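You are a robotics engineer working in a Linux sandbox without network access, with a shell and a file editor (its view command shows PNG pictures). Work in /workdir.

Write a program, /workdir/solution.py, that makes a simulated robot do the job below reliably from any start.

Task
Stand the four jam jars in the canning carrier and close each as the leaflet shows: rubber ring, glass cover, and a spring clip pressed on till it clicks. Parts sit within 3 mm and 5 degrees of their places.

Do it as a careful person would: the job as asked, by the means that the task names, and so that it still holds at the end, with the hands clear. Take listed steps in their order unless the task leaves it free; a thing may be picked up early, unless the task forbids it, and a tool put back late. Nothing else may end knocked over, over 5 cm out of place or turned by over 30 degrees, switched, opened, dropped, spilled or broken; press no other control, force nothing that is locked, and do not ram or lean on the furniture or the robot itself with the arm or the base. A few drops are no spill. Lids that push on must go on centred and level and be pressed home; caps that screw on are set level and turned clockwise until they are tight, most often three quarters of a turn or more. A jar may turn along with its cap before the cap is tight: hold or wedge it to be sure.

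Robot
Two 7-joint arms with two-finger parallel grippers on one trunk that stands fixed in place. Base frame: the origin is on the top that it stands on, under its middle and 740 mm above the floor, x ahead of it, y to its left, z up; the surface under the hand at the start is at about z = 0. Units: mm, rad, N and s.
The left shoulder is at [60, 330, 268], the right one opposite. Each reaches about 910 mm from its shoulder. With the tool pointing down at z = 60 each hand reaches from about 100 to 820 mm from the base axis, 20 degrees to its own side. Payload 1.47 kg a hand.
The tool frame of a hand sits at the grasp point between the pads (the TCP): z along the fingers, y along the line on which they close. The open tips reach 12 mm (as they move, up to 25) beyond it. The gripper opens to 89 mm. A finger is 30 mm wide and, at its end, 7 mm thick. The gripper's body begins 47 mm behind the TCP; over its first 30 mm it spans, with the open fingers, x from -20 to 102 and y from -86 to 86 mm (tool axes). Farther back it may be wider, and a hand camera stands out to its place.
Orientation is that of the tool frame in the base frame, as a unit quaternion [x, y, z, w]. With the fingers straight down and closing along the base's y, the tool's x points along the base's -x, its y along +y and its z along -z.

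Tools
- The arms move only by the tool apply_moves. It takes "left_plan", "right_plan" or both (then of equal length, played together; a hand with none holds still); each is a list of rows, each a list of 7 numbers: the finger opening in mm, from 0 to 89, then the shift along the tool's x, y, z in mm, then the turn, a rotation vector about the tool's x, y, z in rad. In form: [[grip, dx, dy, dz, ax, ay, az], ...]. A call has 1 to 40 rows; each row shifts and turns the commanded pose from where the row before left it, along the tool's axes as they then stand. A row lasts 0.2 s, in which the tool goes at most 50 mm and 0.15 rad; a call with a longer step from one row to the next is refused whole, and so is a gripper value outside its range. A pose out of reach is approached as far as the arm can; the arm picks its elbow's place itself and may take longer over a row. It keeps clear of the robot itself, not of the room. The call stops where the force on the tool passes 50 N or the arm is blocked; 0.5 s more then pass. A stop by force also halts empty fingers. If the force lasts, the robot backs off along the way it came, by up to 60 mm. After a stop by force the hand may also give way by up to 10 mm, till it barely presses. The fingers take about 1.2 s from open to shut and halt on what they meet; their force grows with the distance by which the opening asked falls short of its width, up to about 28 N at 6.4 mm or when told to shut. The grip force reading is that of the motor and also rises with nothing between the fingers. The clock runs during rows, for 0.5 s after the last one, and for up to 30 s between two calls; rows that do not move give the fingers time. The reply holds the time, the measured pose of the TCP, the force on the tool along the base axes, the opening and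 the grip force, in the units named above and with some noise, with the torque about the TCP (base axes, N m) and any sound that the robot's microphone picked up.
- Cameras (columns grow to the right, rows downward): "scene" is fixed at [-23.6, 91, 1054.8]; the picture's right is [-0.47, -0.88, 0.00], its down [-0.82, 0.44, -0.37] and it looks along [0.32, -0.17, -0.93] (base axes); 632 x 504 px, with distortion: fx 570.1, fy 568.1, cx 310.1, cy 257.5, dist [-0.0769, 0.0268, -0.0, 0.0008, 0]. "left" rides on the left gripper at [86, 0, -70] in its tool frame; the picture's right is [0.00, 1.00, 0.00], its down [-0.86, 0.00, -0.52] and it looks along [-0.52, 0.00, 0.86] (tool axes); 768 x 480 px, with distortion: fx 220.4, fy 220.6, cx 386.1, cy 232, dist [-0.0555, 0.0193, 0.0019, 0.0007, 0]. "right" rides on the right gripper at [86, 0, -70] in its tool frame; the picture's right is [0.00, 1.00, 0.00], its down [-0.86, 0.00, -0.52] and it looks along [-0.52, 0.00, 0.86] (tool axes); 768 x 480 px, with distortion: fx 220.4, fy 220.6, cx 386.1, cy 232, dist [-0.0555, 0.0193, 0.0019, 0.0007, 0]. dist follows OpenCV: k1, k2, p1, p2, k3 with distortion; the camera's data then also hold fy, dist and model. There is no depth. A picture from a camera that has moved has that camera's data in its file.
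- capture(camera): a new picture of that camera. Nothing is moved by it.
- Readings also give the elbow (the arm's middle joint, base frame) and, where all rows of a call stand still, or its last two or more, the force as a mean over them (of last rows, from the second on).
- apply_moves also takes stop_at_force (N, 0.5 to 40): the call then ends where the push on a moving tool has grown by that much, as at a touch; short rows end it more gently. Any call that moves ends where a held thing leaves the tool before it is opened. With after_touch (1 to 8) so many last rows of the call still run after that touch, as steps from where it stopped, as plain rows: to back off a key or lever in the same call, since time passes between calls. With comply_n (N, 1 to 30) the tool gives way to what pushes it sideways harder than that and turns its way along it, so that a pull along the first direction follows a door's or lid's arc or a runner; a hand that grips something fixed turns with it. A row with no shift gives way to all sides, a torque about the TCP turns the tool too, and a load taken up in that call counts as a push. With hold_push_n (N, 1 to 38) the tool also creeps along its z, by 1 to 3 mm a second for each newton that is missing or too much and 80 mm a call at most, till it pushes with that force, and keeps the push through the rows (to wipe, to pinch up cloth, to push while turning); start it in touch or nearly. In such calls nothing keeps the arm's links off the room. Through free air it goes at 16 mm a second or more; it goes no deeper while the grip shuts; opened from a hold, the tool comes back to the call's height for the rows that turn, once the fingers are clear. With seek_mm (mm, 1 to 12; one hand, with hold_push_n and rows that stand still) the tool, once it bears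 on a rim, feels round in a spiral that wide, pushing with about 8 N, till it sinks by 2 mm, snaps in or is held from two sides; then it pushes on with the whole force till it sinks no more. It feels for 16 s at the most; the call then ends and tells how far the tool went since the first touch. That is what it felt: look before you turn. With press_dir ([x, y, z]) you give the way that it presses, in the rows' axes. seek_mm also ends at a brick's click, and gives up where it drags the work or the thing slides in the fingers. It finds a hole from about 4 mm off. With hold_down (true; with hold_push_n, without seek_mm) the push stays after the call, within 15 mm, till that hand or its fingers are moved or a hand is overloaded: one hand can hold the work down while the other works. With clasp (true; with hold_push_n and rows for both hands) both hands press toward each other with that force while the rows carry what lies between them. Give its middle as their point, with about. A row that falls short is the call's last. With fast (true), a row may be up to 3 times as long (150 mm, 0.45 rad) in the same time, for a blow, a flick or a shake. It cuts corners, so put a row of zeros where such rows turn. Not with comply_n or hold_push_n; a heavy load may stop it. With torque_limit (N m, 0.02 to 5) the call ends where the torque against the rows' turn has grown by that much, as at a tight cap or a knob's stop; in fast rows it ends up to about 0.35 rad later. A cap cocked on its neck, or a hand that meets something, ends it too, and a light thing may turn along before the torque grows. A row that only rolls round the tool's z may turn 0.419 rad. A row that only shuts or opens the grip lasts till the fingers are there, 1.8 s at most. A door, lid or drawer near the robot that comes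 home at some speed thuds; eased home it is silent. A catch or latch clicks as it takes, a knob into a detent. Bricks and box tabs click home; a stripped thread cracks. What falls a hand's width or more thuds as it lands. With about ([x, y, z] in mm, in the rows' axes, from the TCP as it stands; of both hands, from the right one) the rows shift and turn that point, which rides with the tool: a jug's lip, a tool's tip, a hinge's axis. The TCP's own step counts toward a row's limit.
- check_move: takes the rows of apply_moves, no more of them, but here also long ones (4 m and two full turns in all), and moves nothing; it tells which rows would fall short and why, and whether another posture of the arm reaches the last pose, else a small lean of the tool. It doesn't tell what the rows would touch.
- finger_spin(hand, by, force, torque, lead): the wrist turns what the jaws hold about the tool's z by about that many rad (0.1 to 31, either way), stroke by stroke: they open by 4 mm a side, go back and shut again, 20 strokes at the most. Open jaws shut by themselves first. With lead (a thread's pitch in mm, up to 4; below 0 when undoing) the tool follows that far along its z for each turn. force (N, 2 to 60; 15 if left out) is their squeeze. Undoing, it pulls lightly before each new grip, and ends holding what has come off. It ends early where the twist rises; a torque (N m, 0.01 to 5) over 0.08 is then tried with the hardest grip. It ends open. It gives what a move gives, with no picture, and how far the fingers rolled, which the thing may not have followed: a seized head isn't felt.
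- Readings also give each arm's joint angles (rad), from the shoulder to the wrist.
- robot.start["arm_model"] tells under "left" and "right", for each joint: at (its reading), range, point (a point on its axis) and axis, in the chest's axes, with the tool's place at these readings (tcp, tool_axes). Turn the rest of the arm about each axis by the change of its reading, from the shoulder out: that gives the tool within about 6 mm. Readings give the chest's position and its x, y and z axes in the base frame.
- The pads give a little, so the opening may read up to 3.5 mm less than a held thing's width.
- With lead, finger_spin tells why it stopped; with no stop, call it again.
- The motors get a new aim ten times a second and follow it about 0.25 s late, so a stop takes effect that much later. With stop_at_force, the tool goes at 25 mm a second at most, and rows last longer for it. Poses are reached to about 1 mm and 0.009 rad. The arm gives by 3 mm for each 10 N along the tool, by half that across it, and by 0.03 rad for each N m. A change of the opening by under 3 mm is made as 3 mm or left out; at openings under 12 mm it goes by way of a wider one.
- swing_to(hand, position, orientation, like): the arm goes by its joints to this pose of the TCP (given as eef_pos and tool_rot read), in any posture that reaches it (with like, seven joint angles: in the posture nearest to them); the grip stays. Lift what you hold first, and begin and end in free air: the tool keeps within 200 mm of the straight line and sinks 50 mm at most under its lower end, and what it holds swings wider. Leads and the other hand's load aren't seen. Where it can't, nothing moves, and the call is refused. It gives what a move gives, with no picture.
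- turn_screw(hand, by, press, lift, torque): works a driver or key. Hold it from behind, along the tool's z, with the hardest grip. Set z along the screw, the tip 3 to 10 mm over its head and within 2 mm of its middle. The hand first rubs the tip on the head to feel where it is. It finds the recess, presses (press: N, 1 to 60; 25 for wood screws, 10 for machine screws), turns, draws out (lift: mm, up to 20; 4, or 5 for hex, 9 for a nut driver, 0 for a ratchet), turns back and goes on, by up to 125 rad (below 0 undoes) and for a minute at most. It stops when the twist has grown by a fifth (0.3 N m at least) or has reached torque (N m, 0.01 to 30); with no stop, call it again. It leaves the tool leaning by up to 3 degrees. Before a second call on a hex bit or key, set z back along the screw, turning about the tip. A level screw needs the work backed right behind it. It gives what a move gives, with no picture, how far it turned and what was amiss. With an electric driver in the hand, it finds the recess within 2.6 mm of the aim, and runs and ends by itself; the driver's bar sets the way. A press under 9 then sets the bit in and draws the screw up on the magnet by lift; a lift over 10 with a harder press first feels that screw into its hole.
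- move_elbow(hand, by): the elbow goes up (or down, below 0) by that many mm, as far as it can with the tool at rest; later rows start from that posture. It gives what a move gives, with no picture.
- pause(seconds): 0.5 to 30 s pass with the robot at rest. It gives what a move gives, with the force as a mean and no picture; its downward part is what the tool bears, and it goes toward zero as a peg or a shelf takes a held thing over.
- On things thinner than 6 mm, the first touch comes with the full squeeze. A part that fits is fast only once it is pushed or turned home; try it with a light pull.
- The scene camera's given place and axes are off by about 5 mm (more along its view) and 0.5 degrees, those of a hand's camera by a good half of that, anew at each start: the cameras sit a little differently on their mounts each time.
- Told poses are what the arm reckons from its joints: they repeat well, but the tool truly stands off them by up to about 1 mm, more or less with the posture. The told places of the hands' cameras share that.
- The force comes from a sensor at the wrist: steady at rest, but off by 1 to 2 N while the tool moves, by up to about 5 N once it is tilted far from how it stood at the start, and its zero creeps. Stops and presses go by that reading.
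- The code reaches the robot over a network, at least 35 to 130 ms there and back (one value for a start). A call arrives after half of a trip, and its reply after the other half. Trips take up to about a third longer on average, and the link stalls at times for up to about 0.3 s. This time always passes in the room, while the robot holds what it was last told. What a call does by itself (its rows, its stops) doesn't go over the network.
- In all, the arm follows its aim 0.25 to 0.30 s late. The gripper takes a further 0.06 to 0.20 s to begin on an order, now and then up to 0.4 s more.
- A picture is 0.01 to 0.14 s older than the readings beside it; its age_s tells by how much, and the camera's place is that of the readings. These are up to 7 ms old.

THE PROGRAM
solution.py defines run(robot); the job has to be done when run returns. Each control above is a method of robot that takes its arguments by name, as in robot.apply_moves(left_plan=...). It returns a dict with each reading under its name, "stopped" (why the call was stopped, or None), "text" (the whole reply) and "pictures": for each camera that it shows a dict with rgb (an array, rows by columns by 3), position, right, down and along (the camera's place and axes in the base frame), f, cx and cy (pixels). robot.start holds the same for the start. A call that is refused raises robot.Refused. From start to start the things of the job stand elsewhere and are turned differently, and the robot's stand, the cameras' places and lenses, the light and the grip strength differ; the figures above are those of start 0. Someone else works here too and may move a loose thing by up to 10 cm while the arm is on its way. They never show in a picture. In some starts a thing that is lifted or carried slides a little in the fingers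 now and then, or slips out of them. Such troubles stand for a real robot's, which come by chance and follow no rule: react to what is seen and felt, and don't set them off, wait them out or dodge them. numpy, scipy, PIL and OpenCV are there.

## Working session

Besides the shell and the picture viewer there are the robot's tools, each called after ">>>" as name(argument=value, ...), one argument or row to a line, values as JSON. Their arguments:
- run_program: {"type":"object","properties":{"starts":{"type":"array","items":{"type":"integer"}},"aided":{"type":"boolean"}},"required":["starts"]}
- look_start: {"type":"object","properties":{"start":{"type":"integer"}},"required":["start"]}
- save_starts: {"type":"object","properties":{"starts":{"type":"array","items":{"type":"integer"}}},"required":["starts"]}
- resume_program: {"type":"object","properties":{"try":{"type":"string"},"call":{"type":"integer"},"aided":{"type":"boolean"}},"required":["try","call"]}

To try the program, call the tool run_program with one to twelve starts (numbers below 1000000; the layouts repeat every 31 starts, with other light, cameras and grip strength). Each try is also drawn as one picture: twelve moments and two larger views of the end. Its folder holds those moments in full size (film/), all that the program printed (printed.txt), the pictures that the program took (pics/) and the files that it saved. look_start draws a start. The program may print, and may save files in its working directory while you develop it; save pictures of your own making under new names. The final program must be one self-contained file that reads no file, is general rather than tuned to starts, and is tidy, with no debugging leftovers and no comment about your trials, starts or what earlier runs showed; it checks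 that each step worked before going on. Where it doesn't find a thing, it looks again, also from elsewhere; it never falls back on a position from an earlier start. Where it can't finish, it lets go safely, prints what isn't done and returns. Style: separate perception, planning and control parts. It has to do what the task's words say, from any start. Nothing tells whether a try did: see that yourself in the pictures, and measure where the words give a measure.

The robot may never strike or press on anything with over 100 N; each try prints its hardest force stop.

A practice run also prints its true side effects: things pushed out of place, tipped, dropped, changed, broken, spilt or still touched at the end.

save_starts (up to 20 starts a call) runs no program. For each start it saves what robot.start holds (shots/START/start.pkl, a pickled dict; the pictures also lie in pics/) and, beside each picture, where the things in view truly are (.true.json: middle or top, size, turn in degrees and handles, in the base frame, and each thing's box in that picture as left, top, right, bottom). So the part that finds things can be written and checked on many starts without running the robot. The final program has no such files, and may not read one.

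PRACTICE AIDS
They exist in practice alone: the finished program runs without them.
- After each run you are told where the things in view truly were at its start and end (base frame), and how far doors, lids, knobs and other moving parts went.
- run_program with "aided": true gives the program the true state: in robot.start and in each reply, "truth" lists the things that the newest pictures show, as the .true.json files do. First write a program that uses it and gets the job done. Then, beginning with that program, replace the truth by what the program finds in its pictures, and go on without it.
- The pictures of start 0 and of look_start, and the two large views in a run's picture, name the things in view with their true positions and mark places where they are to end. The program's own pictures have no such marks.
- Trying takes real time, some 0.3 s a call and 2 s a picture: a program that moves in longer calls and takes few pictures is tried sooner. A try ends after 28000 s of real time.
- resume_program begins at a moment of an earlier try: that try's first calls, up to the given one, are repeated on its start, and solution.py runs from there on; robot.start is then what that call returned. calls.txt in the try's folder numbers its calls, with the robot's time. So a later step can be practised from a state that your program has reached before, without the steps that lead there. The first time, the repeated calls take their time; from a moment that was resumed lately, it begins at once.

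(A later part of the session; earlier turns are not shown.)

View /workdir/view/a.png

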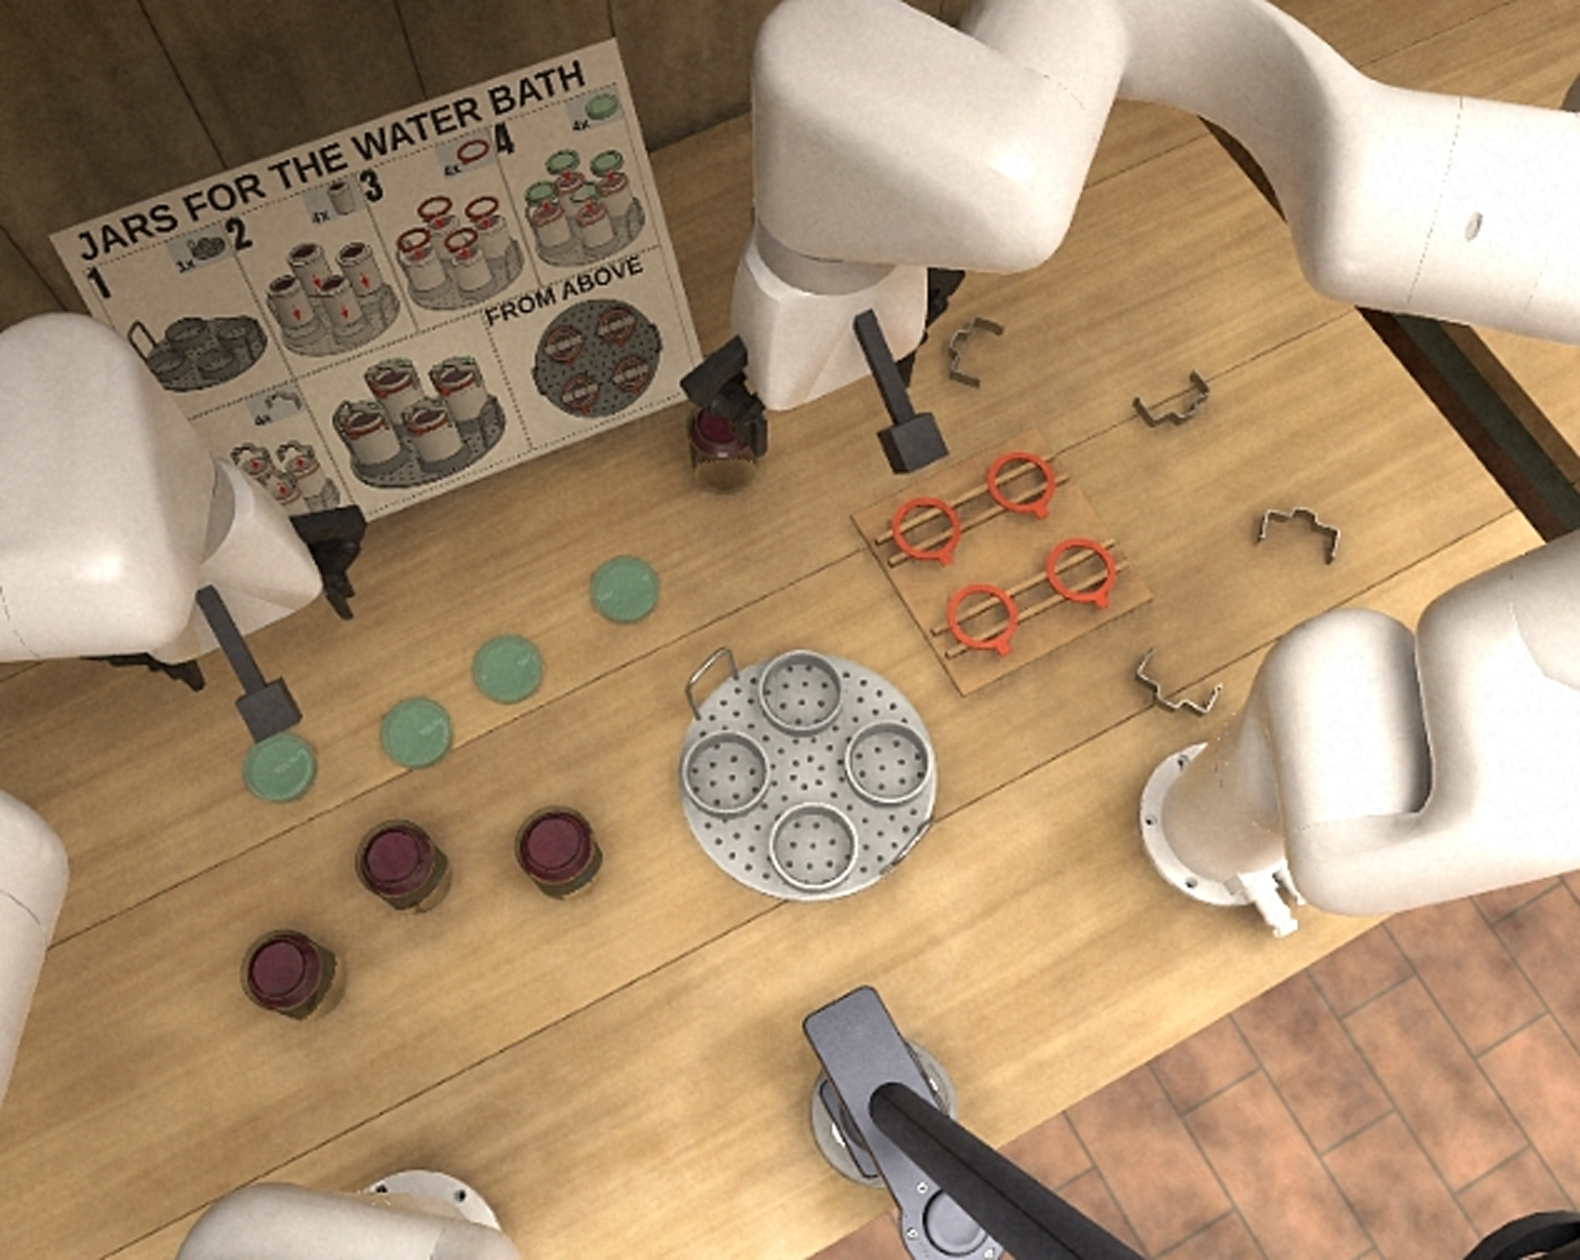

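View /workdir/view/b.png

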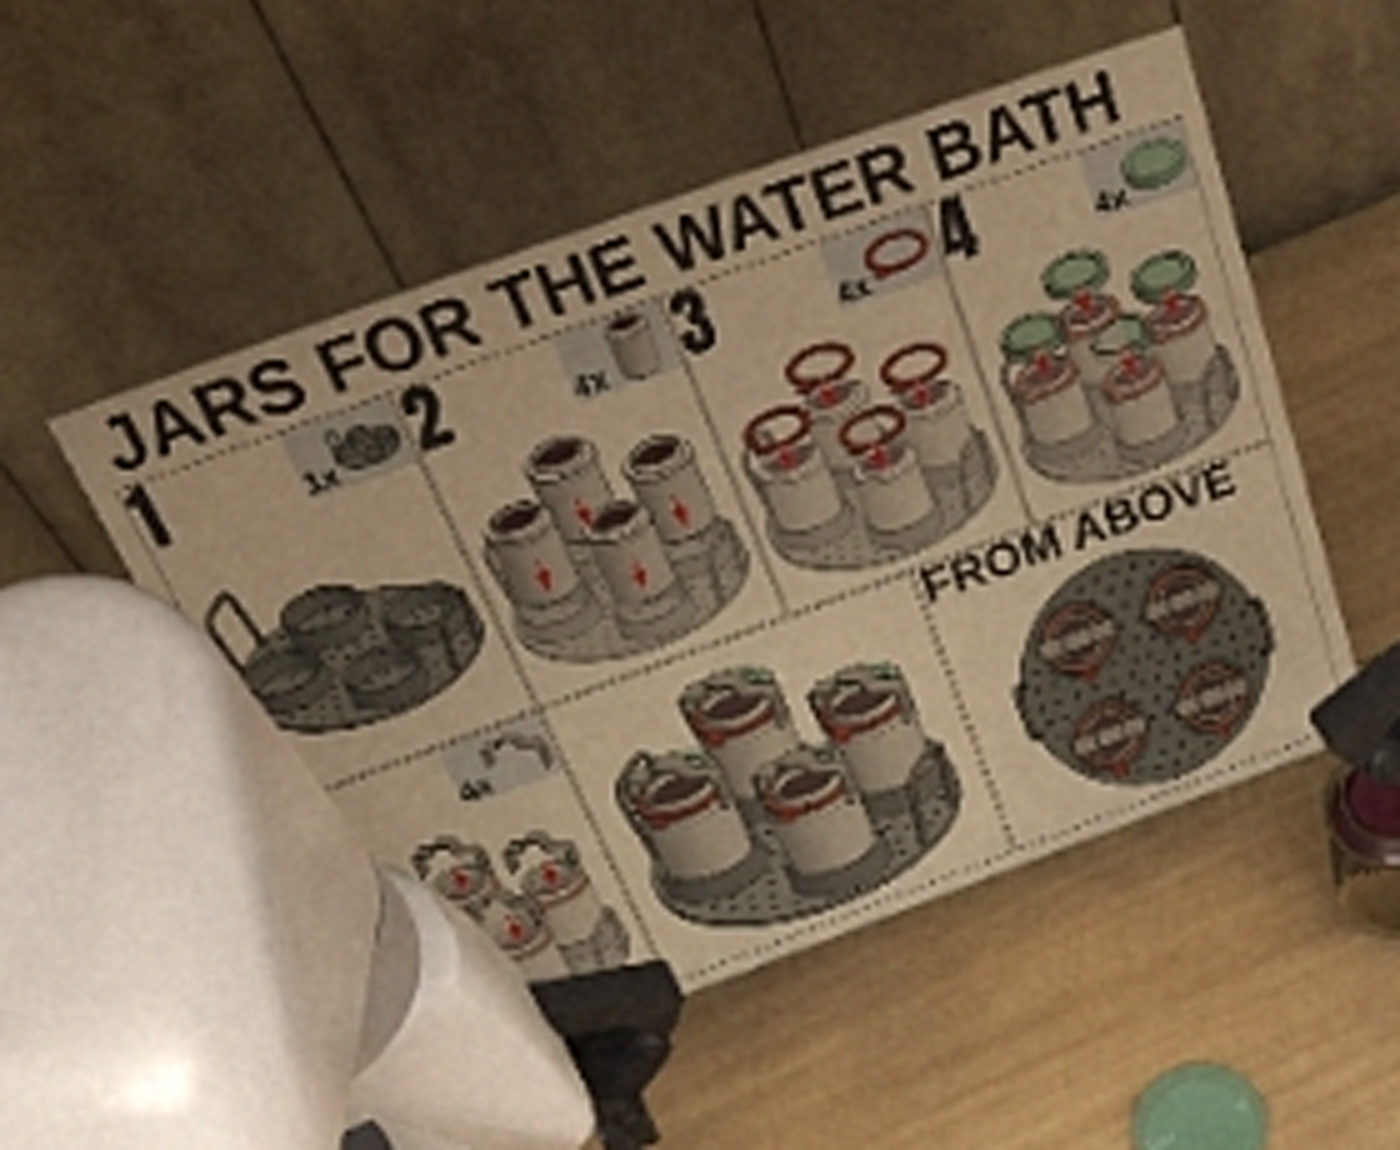

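```bash
cd /workdir; python3 -c "
import cv2,numpy as np
for g in range(0,36,6):
    ims=[cv2.imread(f'shots/{i}/pics/000_scene.png') for i in range(g,g+6)]
    print([i.shape for i in ims])
    ims=[cv2.resize(i,(632,504)) for i in ims]
    for k,i in enumerate(ims): cv2.putText(i,str(g+k),(5,30),0,1,(0,255,0),2)
    cv2.imwrite(f'view/m{g}.png',np.vstack([np.hstack(ims[:3]),np.hstack(ims[3:])]))
"
cat > truth.py <<'E'
import json,glob
def truth(i):
    out={}
    for c in ('scene','left','right'):
        for t in json.load(open(f'/workdir/shots/{i}/pics/000_{c}.true.json'))['things']:
            out[(t['name'],tuple(t['centre']))]=t
    return list(out.values())
if __name__=='__main__':
    import pickle
    for i in range(40):
        T=truth(i)
        s=pickle.load(open(f'shots/{i}/start.pkl','rb'))
        print('---',i,s['left_eef_pos'],s['right_eef_pos'],s['chest position'], s['arm_model']['left']['point'][0])
        for n in sorted(set(t['name'] for t in T)):
            print('  ',n,[ (*map(int,t['centre']),int(t['yaw']),t['tilt']) for t in T if t['name']==n], set(tuple(t['size']) for t in T if t['name']==n))
E
python3 truth.py | head -130
```

```text
[(504, 632, 3), (504, 632, 3), (504, 632, 3), (504, 632, 3), (504, 632, 3), (504, 632, 3)]
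[(504, 632, 3), (504, 632, 3), (504, 632, 3), (504, 632, 3), (504, 632, 3), (504, 632, 3)]
[(504, 632, 3), (504, 632, 3), (504, 632, 3), (504, 632, 3), (504, 632, 3), (504, 632, 3)]
[(504, 632, 3), (504, 632, 3), (504, 632, 3), (504, 632, 3), (504, 632, 3), (504, 632, 3)]
[(504, 632, 3), (504, 632, 3), (504, 632, 3), (504, 632, 3), (504, 632, 3), (504, 632, 3)]
[(504, 632, 3), (504, 632, 3), (504, 632, 3), (504, 632, 3), (504, 632, 3), (504, 632, 3)]
--- 0 [410.7, 212.5, 265.9] [364.3, -143.7, 320.9] [-0.0, -0.0, 267.9] [60.0, 330.0, 0.0]
   canning carrier [(243, -74, 33, -159, 0)] {(206.0, 196.0, 65.0)}
   fresh jam jar [(265, 118, 38, 5, 0), (274, 322, 38, -41, 0), (309, 222, 38, -119, 0), (511, -142, 38, 75, 0)] {(54.0, 54.0, 75.0)}
   glass cover [(437, 281, 6, -44, 0), (427, 92, 6, 97, 0), (413, 176, 6, -179, 0), (445, -19, 6, -130, 0)] {(55.0, 55.0, 12.0)}
   rubber sealing ring [(283, -255, 17, -89, 0), (280, -345, 17, -90, 0), (370, -255, 17, -90, 0), (370, -345, 17, -90, 0)] {(55.0, 63.0, 3.0)}
   spring clip [(232, -527, 7, 44, 90), (168, -359, 7, -150, 90), (508, -380, 7, 129, 90)] {(62.0, 14.0, 37.0)}
--- 1 [362.2, 528.6, 327.5] [460.7, 47.2, 249.3] [0.1, 0.0, 268.1] [60.0, 330.0, 0.0]
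   canning carrier [(278, 40, 33, 117, 0)] {(206.0, 196.0, 65.0)}
   fresh jam jar [(273, 281, 38, 66, 0), (470, 51, 38, -61, 0), (487, 236, 38, 21, 0), (523, 383, 38, -23, 0)] {(54.0, 54.0, 75.0)}
   glass cover [(91, 154, 6, 6, 0), (331, 452, 6, 69, 0), (372, 250, 6, -17, 0), (196, 421, 6, -50, 0)] {(55.0, 55.0, 12.0)}
   rubber sealing ring [(280, -155, 17, -90, 0), (280, -245, 17, -90, 0), (370, -155, 17, -90, 0), (370, -245, 17, -90, 0)] {(55.0, 63.0, 3.0)}
   spring clip [(429, -374, 7, -61, 90), (313, -415, 7, -133, 90), (177, -196, 7, -35, 90)] {(62.0, 14.0, 37.0)}
--- 2 [467.9, 469.1, 319.3] [489.1, 18.9, 251.4] [0.0, -0.1, 268.1] [60.0, 330.0, 0.0]
   canning carrier [(284, 26, 33, -147, 0)] {(206.0, 196.0, 65.0)}
   fresh jam jar [(209, 423, 38, 106, 0), (482, 346, 38, 169, 0), (370, 253, 38, 62, 0), (348, 347, 38, 36, 0)] {(54.0, 54.0, 75.0)}
   glass cover [(499, 180, 6, 43, 0), (282, 529, 6, -80, 0), (192, 253, 6, -173, 0), (505, 71, 6, -32, 0)] {(55.0, 55.0, 12.0)}
   rubber sealing ring [(287, -170, 17, -91, 0), (281, -244, 17, -89, 0), (370, -155, 17, -90, 0), (369, -240, 17, -92, 0)] {(55.0, 63.0, 3.0)}
   spring clip [(579, -169, 7, 19, 90), (460, -397, 7, 176, 90), (490, -37, 7, 87, 90)] {(62.0, 14.0, 37.0)}
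--- 3 [368.3, 280.1, 346.9] [537.1, -50.8, 265.3] [-0.3, -0.0, 267.9] [60.0, 330.0, 0.0]
   canning carrier [(330, 50, 33, -90, 0)] {(206.0, 196.0, 65.0)}
   fresh jam jar [(173, 511, 38, -122, 0), (478, 419, 38, -28, 0), (403, 265, 38, 23, 0), (516, 266, 38, 178, 0)] {(54.0, 54.0, 75.0)}
   glass cover [(161, 116, 6, -25, 0), (296, 306, 6, -32, 0), (522, 65, 6, 144, 0), (235, 391, 6, -84, 0)] {(55.0, 55.0, 12.0)}
   rubber sealing ring [(284, -157, 17, -93, 0), (280, -245, 17, -90, 0), (370, -155, 17, -90, 0), (370, -245, 17, -90, 0)] {(55.0, 63.0, 3.0)}
   spring clip [(389, -410, 7, -64, 90), (534, -267, 7, -96, 90), (231, -382, 7, -177, 90)] {(62.0, 14.0, 37.0)}
--- 4 [432.7, 164.1, 241.9] [371.5, -123.2, 342.9] [-0.1, 0.2, 268.0] [60.0, 330.0, 0.0]
   canning carrier [(285, -80, 33, 95, 0)] {(206.0, 196.0, 65.0)}
   fresh jam jar [(105, 203, 38, 175, 0), (532, 285, 38, 133, 0), (515, 130, 38, -87, 0), (302, 119, 38, 179, 0)] {(54.0, 54.0, 75.0)}
   glass cover [(247, 322, 6, 171, 0), (182, 95, 6, 15, 0), (482, -89, 6, -89, 0), (298, 406, 6, 148, 0)] {(55.0, 55.0, 12.0)}
   rubber sealing ring [(285, -263, 17, -97, 0), (280, -342, 17, -89, 0), (369, -258, 17, -91, 0), (370, -345, 17, -90, 0)] {(55.0, 63.0, 3.0)}
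   spring clip [(566, -376, 7, 88, 90), (501, -465, 7, 163, 90), (178, -512, 7, -25, 90)] {(62.0, 14.0, 37.0)}
--- 5 [464.1, 238.9, 297.1] [437.8, -150.5, 292.0] [-0.1, -0.0, 268.1] [60.0, 330.0, 0.0]
   canning carrier [(300, -48, 33, 158, 0)] {(206.0, 196.0, 65.0)}
   fresh jam jar [(437, 138, 38, 122, 0), (272, 172, 38, -41, 0), (527, 210, 38, 169, 0), (379, 295, 38, -79, 0)] {(54.0, 54.0, 75.0)}
   glass cover [(507, -98, 6, -23, 0), (542, 116, 6, -166, 0), (355, 125, 6, -90, 0), (491, 400, 6, -32, 0)] {(55.0, 55.0, 12.0)}
   rubber sealing ring [(280, -255, 17, -90, 0), (280, -345, 17, -90, 0), (370, -255, 17, -90, 0), (371, -340, 17, -92, 0)] {(55.0, 63.0, 3.0)}
   spring clip [(177, -288, 7, -92, 90), (528, -215, 7, -107, 90), (587, -363, 7, -154, 90)] {(62.0, 14.0, 37.0)}
--- 6 [390.2, 35.0, 306.1] [366.4, -283.1, 308.9] [-0.1, 0.1, 267.8] [60.0, 330.0, 0.0]
   canning carrier [(264, -265, 33, -8, 0)] {(206.0, 196.0, 65.0)}
   fresh jam jar [(273, -98, 38, 53, 0), (414, 116, 38, 164, 0), (433, -139, 38, -84, 0), (462, 5, 38, 12, 0)] {(54.0, 54.0, 75.0)}
   glass cover [(617, -47, 6, -56, 0), (207, 207, 6, 48, 0), (305, 77, 6, 30, 0), (105, 31, 6, -56, 0)] {(55.0, 55.0, 12.0)}
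   rubber sealing ring [(284, -461, 17, -94, 0), (280, -545, 17, -90, 0), (370, -455, 17, -90, 0), (370, -545, 17, -90, 0)] {(55.0, 63.0, 3.0)}
   spring clip [(485, -451, 7, -160, 90), (497, -574, 7, -98, 90), (448, -280, 7, -85, 90)] {(62.0, 14.0, 37.0)}
--- 7 [409.8, 342.2, 260.9] [475.1, -129.8, 259.8] [0.0, -0.1, 268.1] [60.0, 330.0, 0.0]
   canning carrier [(194, 5, 33, -22, 0)] {(206.0, 196.0, 65.0)}
   fresh jam jar [(340, 293, 38, -89, 0), (377, 370, 38, 73, 0), (385, 92, 38, -83, 0), (524, 255, 38, -106, 0)] {(54.0, 54.0, 75.0)}
   glass cover [(280, 203, 6, 137, 0), (28, 215, 6, 10, 0), (387, 170, 6, 93, 0), (470, 59, 6, 23, 0)] {(55.0, 55.0, 12.0)}
   rubber sealing ring [(230, -215, 17, -90, 0), (228, -289, 17, -90, 0), (320, -205, 17, -90, 0), (321, -287, 17, -88, 0)] {(55.0, 63.0, 3.0)}
   spring clip [(375, -446, 7, -17, 90), (383, -8, 7, 84, 90), (417, -250, 7, 70, 90)] {(62.0, 14.0, 37.0)}
--- 8 [451.7, 366.7, 244.1] [433.8, -330.0, 243.6] [0.1, 0.0, 268.0] [60.0, 330.0, 0.0]
   canning carrier [(371, 42, 33, -93, 0)] {(206.0, 196.0, 65.0)}
   fresh jam jar [(158, 381, 38, 145, 0), (461, 382, 38, 77, 0), (445, 264, 38, 159, 0), (329, 201, 38, 161, 0)] {(54.0, 54.0, 75.0)}
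   glass cover [(240, 239, 6, -60, 0), (191, 150, 6, -110, 0), (556, 203, 6, -100, 0), (541, 113, 6, 9, 0)] {(55.0, 55.0, 12.0)}
   rubber sealing ring [(283, -159, 17, -95, 0), (290, -243, 17, -88, 0), (372, -156, 17, -90, 0), (370, -245, 17, -90, 0)] {(55.0, 63.0, 3.0)}
   spring clip [(387, -412, 7, 30, 90), (130, -195, 7, 66, 90), (552, -244, 7, 31, 90)] {(62.0, 14.0, 37.0)}
--- 9 [386.1, -64.8, 316.0] [365.0, -531.0, 274.7] [0.2, 0.0, 268.0] [60.0, 330.0, 0.0]
   canning carrier [(290, -288, 33, -16, 0)] {(206.0, 196.0, 65.0)}
   fresh jam jar [(293, 180, 38, -172, 0), (298, -87, 38, -90, 0), (330, -5, 38, 90, 0), (466, -30, 38, 165, 0)] {(54.0, 54.0, 75.0)}
   glass cover [(439, 177, 6, 62, 0), (91, 129, 6, -167, 0), (195, -95, 6, 26, 0), (284, 80, 6, 168, 0)] {(55.0, 55.0, 12.0)}
   rubber sealing ring [(283, -471, 17, -86, 0), (280, -545, 17, -90, 0), (370, -455, 17, -90, 0), (370, -545, 17, -90, 0)] {(55.0, 63.0, 3.0)}
   spring clip [(181, -599, 7, -175, 90), (475, -443, 7, -94, 90), (298, -716, 7, 109, 90)] {(62.0, 14.0, 37.0)}
--- 10 [492.7, 346.6, 250.8] [449.9, -108.8, 286.2] [0.0, 0.1, 267.9] [60.0, 330.0, 0.0]
   canning carrier [(267, -58, 33, -175, 0)] {(206.0, 196.0, 65.0)}
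   fresh jam jar [(57, 190, 38, 20, 0), (372, 243, 38, -137, 0), (522, 268, 38, 6, 0), (464, -51, 38, 53, 0)] {(54.0, 54.0, 75.0)}
   glass cover [(257, 179, 6, -141, 0), (334, 402, 6, 99, 0), (176, 307, 6, 7, 0), (443, 51, 6, 121, 0)] {(55.0, 55.0, 12.0)}
   rubber sealing ring [(282, -259, 17, -94, 0), (280, -345, 17, -90, 0), (370, -255, 17, -90, 0), (370, -345, 17, -90, 0)] {(55.0, 63.0, 3.0)}
   spring clip [(118, -498, 7, -80, 90), (479, -186, 7, -117, 90), (340, -464, 7, -92, 90)] {(62.0, 14.0, 37.0)}
--- 11 [462.0, -27.3, 329.3] [191.0, -709.2, 348.1] [-0.0, -0.0, 267.9] [60.0, 330.0, 0.0]
   canning carrier [(330, -250, 33, -90, 0)] {(206.0, 196.0, 65.0)}
   fresh jam jar [(242, 207, 38, 75, 0), (519, 44, 38, 44, 0), (520, -92, 38, 162, 0), (496, -224, 38, -111, 0)] {(54.0, 54.0, 75.0)}
   glass cover [(113, -17, 6, 134, 0), (398, 175, 6, -140, 0), (417, -93, 6, -86, 0), (316, -44, 6, -137, 0)] {(55.0, 55.0, 12.0)}
   rubber sealing ring [(284, -457, 17, -87, 0), (281, -541, 17, -90, 0), (370, -455, 17, -90, 0), (370, -545, 17, -90, 0)] {(55.0, 63.0, 3.0)}
   spring clip [(375, -664, 7, 152, 90), (163, -312, 7, -89, 90), (130, -596, 7, -67, 90)] {(62.0, 14.0, 37.0)}
--- 12 [359.6, 155.5, 332.4] [427.2, -252.2, 280.6] [-0.0, -0.1, 268.0] [60.0, 330.0, 0.0]
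   canning carrier [(267, -157, 33, 18, 0)] {(206.0, 196.0, 65.0)}
   fresh jam jar [(380, 165, 38, -14, 0), (455, 20, 38, -174, 0), (399, 347, 38, -64, 0), (161, 28, 38, 138, 0)] {(54.0, 54.0, 75.0)}
   glass cover [(270, 50, 6, -27, 0), (485, 209, 6, -6, 0), (373, 12, 6, 89, 0)] {(55.0, 55.0, 12.0)}
   rubber sealing ring [(279, -371, 17, -89, 0), (280, -445, 17, -90, 0), (370, -355, 17, -90, 0), (371, -438, 17, -92, 0)] {(55.0, 63.0, 3.0)}
   spring clip [(114, -455, 7, 99, 90), (355, -555, 7, 42, 90), (518, -199, 7, -66, 90), (501, -317, 7, -112, 90)] {(62.0, 14.0, 37.0)}
--- 13 [469.9, 451.5, 325.6] [460.6, -48.7, 262.0] [0.1, 0.0, 268.2] [60.0, 330.0, 0.0]
   canning carrier [(177, -25, 33, 79, 0)] {(206.0, 196.0, 65.0)}
   fresh jam jar [(120, 223, 38, 40, 0), (449, 158, 38, -142, 0), (388, 261, 38, 106, 0)] {(54.0, 54.0, 75.0)}
   glass cover [(277, 211, 6, 46, 0), (420, 356, 6, -124, 0), (303, 407, 6, 150, 0), (438, 12, 6, 63, 0)] {(55.0, 55.0, 12.0)}
   rubber sealing ring [(230, -205, 17, -90, 0), (232, -286, 17, -90, 0), (323, -207, 17, -90, 0), (320, -295, 17, -90, 0)] {(55.0, 63.0, 3.0)}
   spring clip [(325, -421, 7, -46, 90), (366, -95, 7, -67, 90), (437, -322, 7, 71, 90), (448, -125, 7, 43, 90)] {(62.0, 14.0, 37.0)}
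--- 14 [427.6, 177.5, 274.1] [423.5, -187.2, 312.9] [-0.0, 0.1, 267.9] [60.0, 330.0, 0.0]
   canning carrier [(275, -152, 33, -148, 0)] {(206.0, 196.0, 65.0)}
   fresh jam jar [(251, 185, 38, -84, 0), (381, 208, 38, -150, 0), (469, -74, 38, -65, 0), (517, -234, 38, -171, 0)] {(54.0, 54.0, 75.0)}
   glass cover [(243, 41, 6, -47, 0), (127, 116, 6, -138, 0), (516, 194, 6, 97, 0), (356, 72, 6, -90, 0)] {(55.0, 55.0, 12.0)}
   rubber sealing ring [(289, -372, 17, -87, 0), (280, -445, 17, -90, 0), (370, -355, 17, -90, 0), (371, -442, 17, -93, 0)] {(55.0, 63.0, 3.0)}
   spring clip [(137, -410, 7, -120, 90), (390, -637, 7, 159, 90), (509, -342, 7, -143, 90)] {(62.0, 14.0, 37.0)}
--- 15 [392.3, 343.4, 313.7] [386.4, -62.3, 325.7] [-0.0, -0.1, 267.9] [60.0, 330.0, 0.0]
   canning carrier [(436, 31, 33, 169, 0)] {(206.0, 196.0, 65.0)}
   fresh jam jar [(319, 277, 38, -124, 0), (196, 338, 38, 144, 0), (395, 474, 38, 39, 0), (444, 264, 38, -149, 0)] {(54.0, 54.0, 75.0)}
   glass cover [(174, 450, 6, 144, 0), (535, 313, 6, -161, 0), (245, 81, 6, 134, 0), (112, 105, 6, -106, 0)] {(55.0, 55.0, 12.0)}
   rubber sealing ring [(288, -159, 17, -88, 0), (280, -245, 17, -90, 0), (370, -157, 17, -90, 0), (370, -245, 17, -90, 0)] {(55.0, 63.0, 3.0)}
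   spring clip [(151, -220, 7, 165, 90), (289, -406, 7, -176, 90), (399, -424, 7, 42, 90)] {(62.0, 14.0, 37.0)}
--- 16 [447.4, 118.9, 250.0] [496.1, -357.0, 252.6] [-0.0, 0.1, 267.9] [60.0, 330.0, 0.0]
   canning carrier [(513, -192, 33, 46, 0)] {(206.0, 196.0, 65.0)}
   fresh jam jar [(19, -131, 38, -33, 0), (309, -129, 38, 129, 0), (269, 171, 38, 108, 0), (524, 80, 38, 94, 0)] {(54.0, 54.0, 75.0)}
   glass cover [(383, 89, 6, 134, 0), (147, 91, 6, -27, 0), (281, 11, 6, -69, 0), (216, -283, 6, -142, 0)] {(55.0, 55.0, 12.0)}
   rubber sealing ring [(721, -61, 17, 2, 0), (795, -62, 17, -2, 0), (714, 20, 17, -1, 0), (795, 21, 17, 0, 0)] {(55.0, 63.0, 3.0)}
   spring clip [(708, 119, 7, 176, 90), (743, 222, 7, 177, 90), (611, 80, 7, 155, 90)] {(62.0, 14.0, 37.0)}
--- 17 [424.0, 185.1, 272.6] [423.6, -186.5, 277.6] [0.0, -0.0, 267.9] [60.0, 330.0, 0.0]
   canning carrier [(360, -159, 33, -91, 0)] {(206.0, 196.0, 65.0)}
   fresh jam jar [(221, 102, 38, 57, 0), (517, 272, 38, 174, 0), (395, 34, 38, -25, 0), (171, 258, 38, 113, 0)] {(54.0, 54.0, 75.0)}
   glass cover [(375, 145, 6, -126, 0), (498, 120, 6, 25, 0), (388, 235, 6, 90, 0), (204, -69, 6, 76, 0)] {(55.0, 55.0, 12.0)}
   rubber sealing ring [(233, -320, 17, -87, 0), (230, -395, 17, -90, 0), (320, -305, 17, -90, 0), (320, -380, 17, -88, 0)] {(55.0, 63.0, 3.0)}
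   spring clip [(482, -320, 7, 114, 90), (515, -200, 7, 49, 90), (86, -201, 7, -97, 90)] {(62.0, 14.0, 37.0)}
--- 18 [456.7, 74.5, 241.5] [382.0, -261.6, 313.7] [0.1, 0.2, 268.0] [60.0, 330.0, 0.0]
   canning carrier [(266, -163, 33, -179, 0)] {(206.0, 196.0, 65.0)}
   fresh jam jar [(447, 25, 38, -85, 0), (417, 163, 38, 89, 0), (539, 31, 38, -100, 0), (451, -144, 38, -75, 0)] {(54.0, 54.0, 75.0)}
   glass cover [(218, 16, 6, -75, 0), (383, 307, 6, 98, 0), (548, -151, 6, -41, 0), (242, 134, 6, -78, 0)] {(55.0, 55.0, 12.0)}
   rubber sealing ring [(280, -355, 17, -90, 0), (280, -445, 17, -90, 0), (372, -369, 17, -92, 0), (370, -445, 17, -90, 0)] {(55.0, 63.0, 3.0)}
   spring clip [(477, -630, 7, 93, 90), (527, -430, 7, 29, 90), (359, -14, 7, -6, 90)] {(62.0, 14.0, 37.0)}
--- 19 [511.8, 32.6, 285.0] [380.3, -262.5, 289.2] [0.2, -0.0, 268.1] [60.0, 330.0, 0.0]
   canning carrier [(416, -176, 33, -23, 0)] {(206.0, 196.0, 65.0)}
   fresh jam jar [(213, 291, 38, 113, 0), (340, 292, 38, 26, 0), (488, 215, 38, -46, 0), (408, 32, 38, 40, 0)] {(54.0, 54.0, 75.0)}
   glass cover [(161, -80, 6, -157, 0), (220, 210, 6, -6, 0), (287, 21, 6, -5, 0), (163, 50, 6, -178, 0)] {(55.0, 55.0, 12.0)}
   rubber sealing ring [(289, -354, 17, -88, 0), (280, -445, 17, -90, 0), (370, -355, 17, -90, 0), (370, -434, 17, -92, 0)] {(55.0, 63.0, 3.0)}
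   spring clip [(225, -245, 7, 16, 90), (131, -488, 7, 14, 90), (553, -478, 7, -91, 90)] {(62.0, 14.0, 37.0)}
--- 20 [502.9, 52.7, 265.5] [235.0, -690.3, 283.5] [-0.2, -0.0, 267.9] [60.0, 330.0, 0.0]
   canning carrier [(271, -209, 33, 5, 0)] {(206.0, 196.0, 65.0)}
   fresh jam jar [(206, 212, 38, 13, 0), (71, -149, 38, -75, 0), (592, 20, 38, -72, 0), (454, -44, 38, 17, 0)] {(54.0, 54.0, 75.0)}
   glass cover [(435, -185, 6, -27, 0), (308, 77, 6, -139, 0), (337, -372, 6, 126, 0), (442, 149, 6, -107, 0)] {(55.0, 55.0, 12.0)}
   rubber sealing ring [(281, -464, 17, -89, 0), (280, -545, 17, -90, 0), (370, -455, 17, -90, 0), (370, -545, 17, -90, 0)] {(55.0, 63.0, 3.0)}
   spring clip [(127, -671, 7, -16, 90), (372, -700, 7, 151, 90), (533, -260, 7, 126, 90)] {(62.0, 14.0, 37.0)}
--- 21 [411.7, 393.6, 326.0] [390.6, -28.4, 296.0] [0.1, 0.1, 267.9] [60.0, 330.0, 0.0]
   canning carrier [(271, -4, 33, -18, 0)] {(206.0, 196.0, 65.0)}
   fresh jam jar [(434, 203, 38, 29, 0), (534, 249, 38, -76, 0), (527, 140, 38, 112, 0), (494, -206, 38, -159, 0)] {(54.0, 54.0, 75.0)}
   glass cover [(440, 429, 6, -9, 0), (230, 165, 6, 2, 0), (298, 284, 6, -86, 0), (215, 326, 6, -164, 0)] {(55.0, 55.0, 12.0)}Traceback (most recent call last):
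  File "/workdir/truth.py", line 15, in <module>
    print('  ',n,[ (*map(int,t['centre']),int(t['yaw']),t['tilt']) for t in T if t['name']==n], set(tuple(t['size']) for t in T if t['name']==n))
    ~~~~~^^^^^^^^^^^^^^^^^^^^^^^^^^^^^^^^^^^^^^^^^^^^^^^^^^^^^^^^^^^^^^^^^^^^^^^^^^^^^^^^^^^^^^^^^^^^^^^^^^^^^^^^^^^^^^^^^^^^^^^^^^^^^^^^^^^^^^^^
BrokenPipeError: [Errno 32] Broken pipe
```

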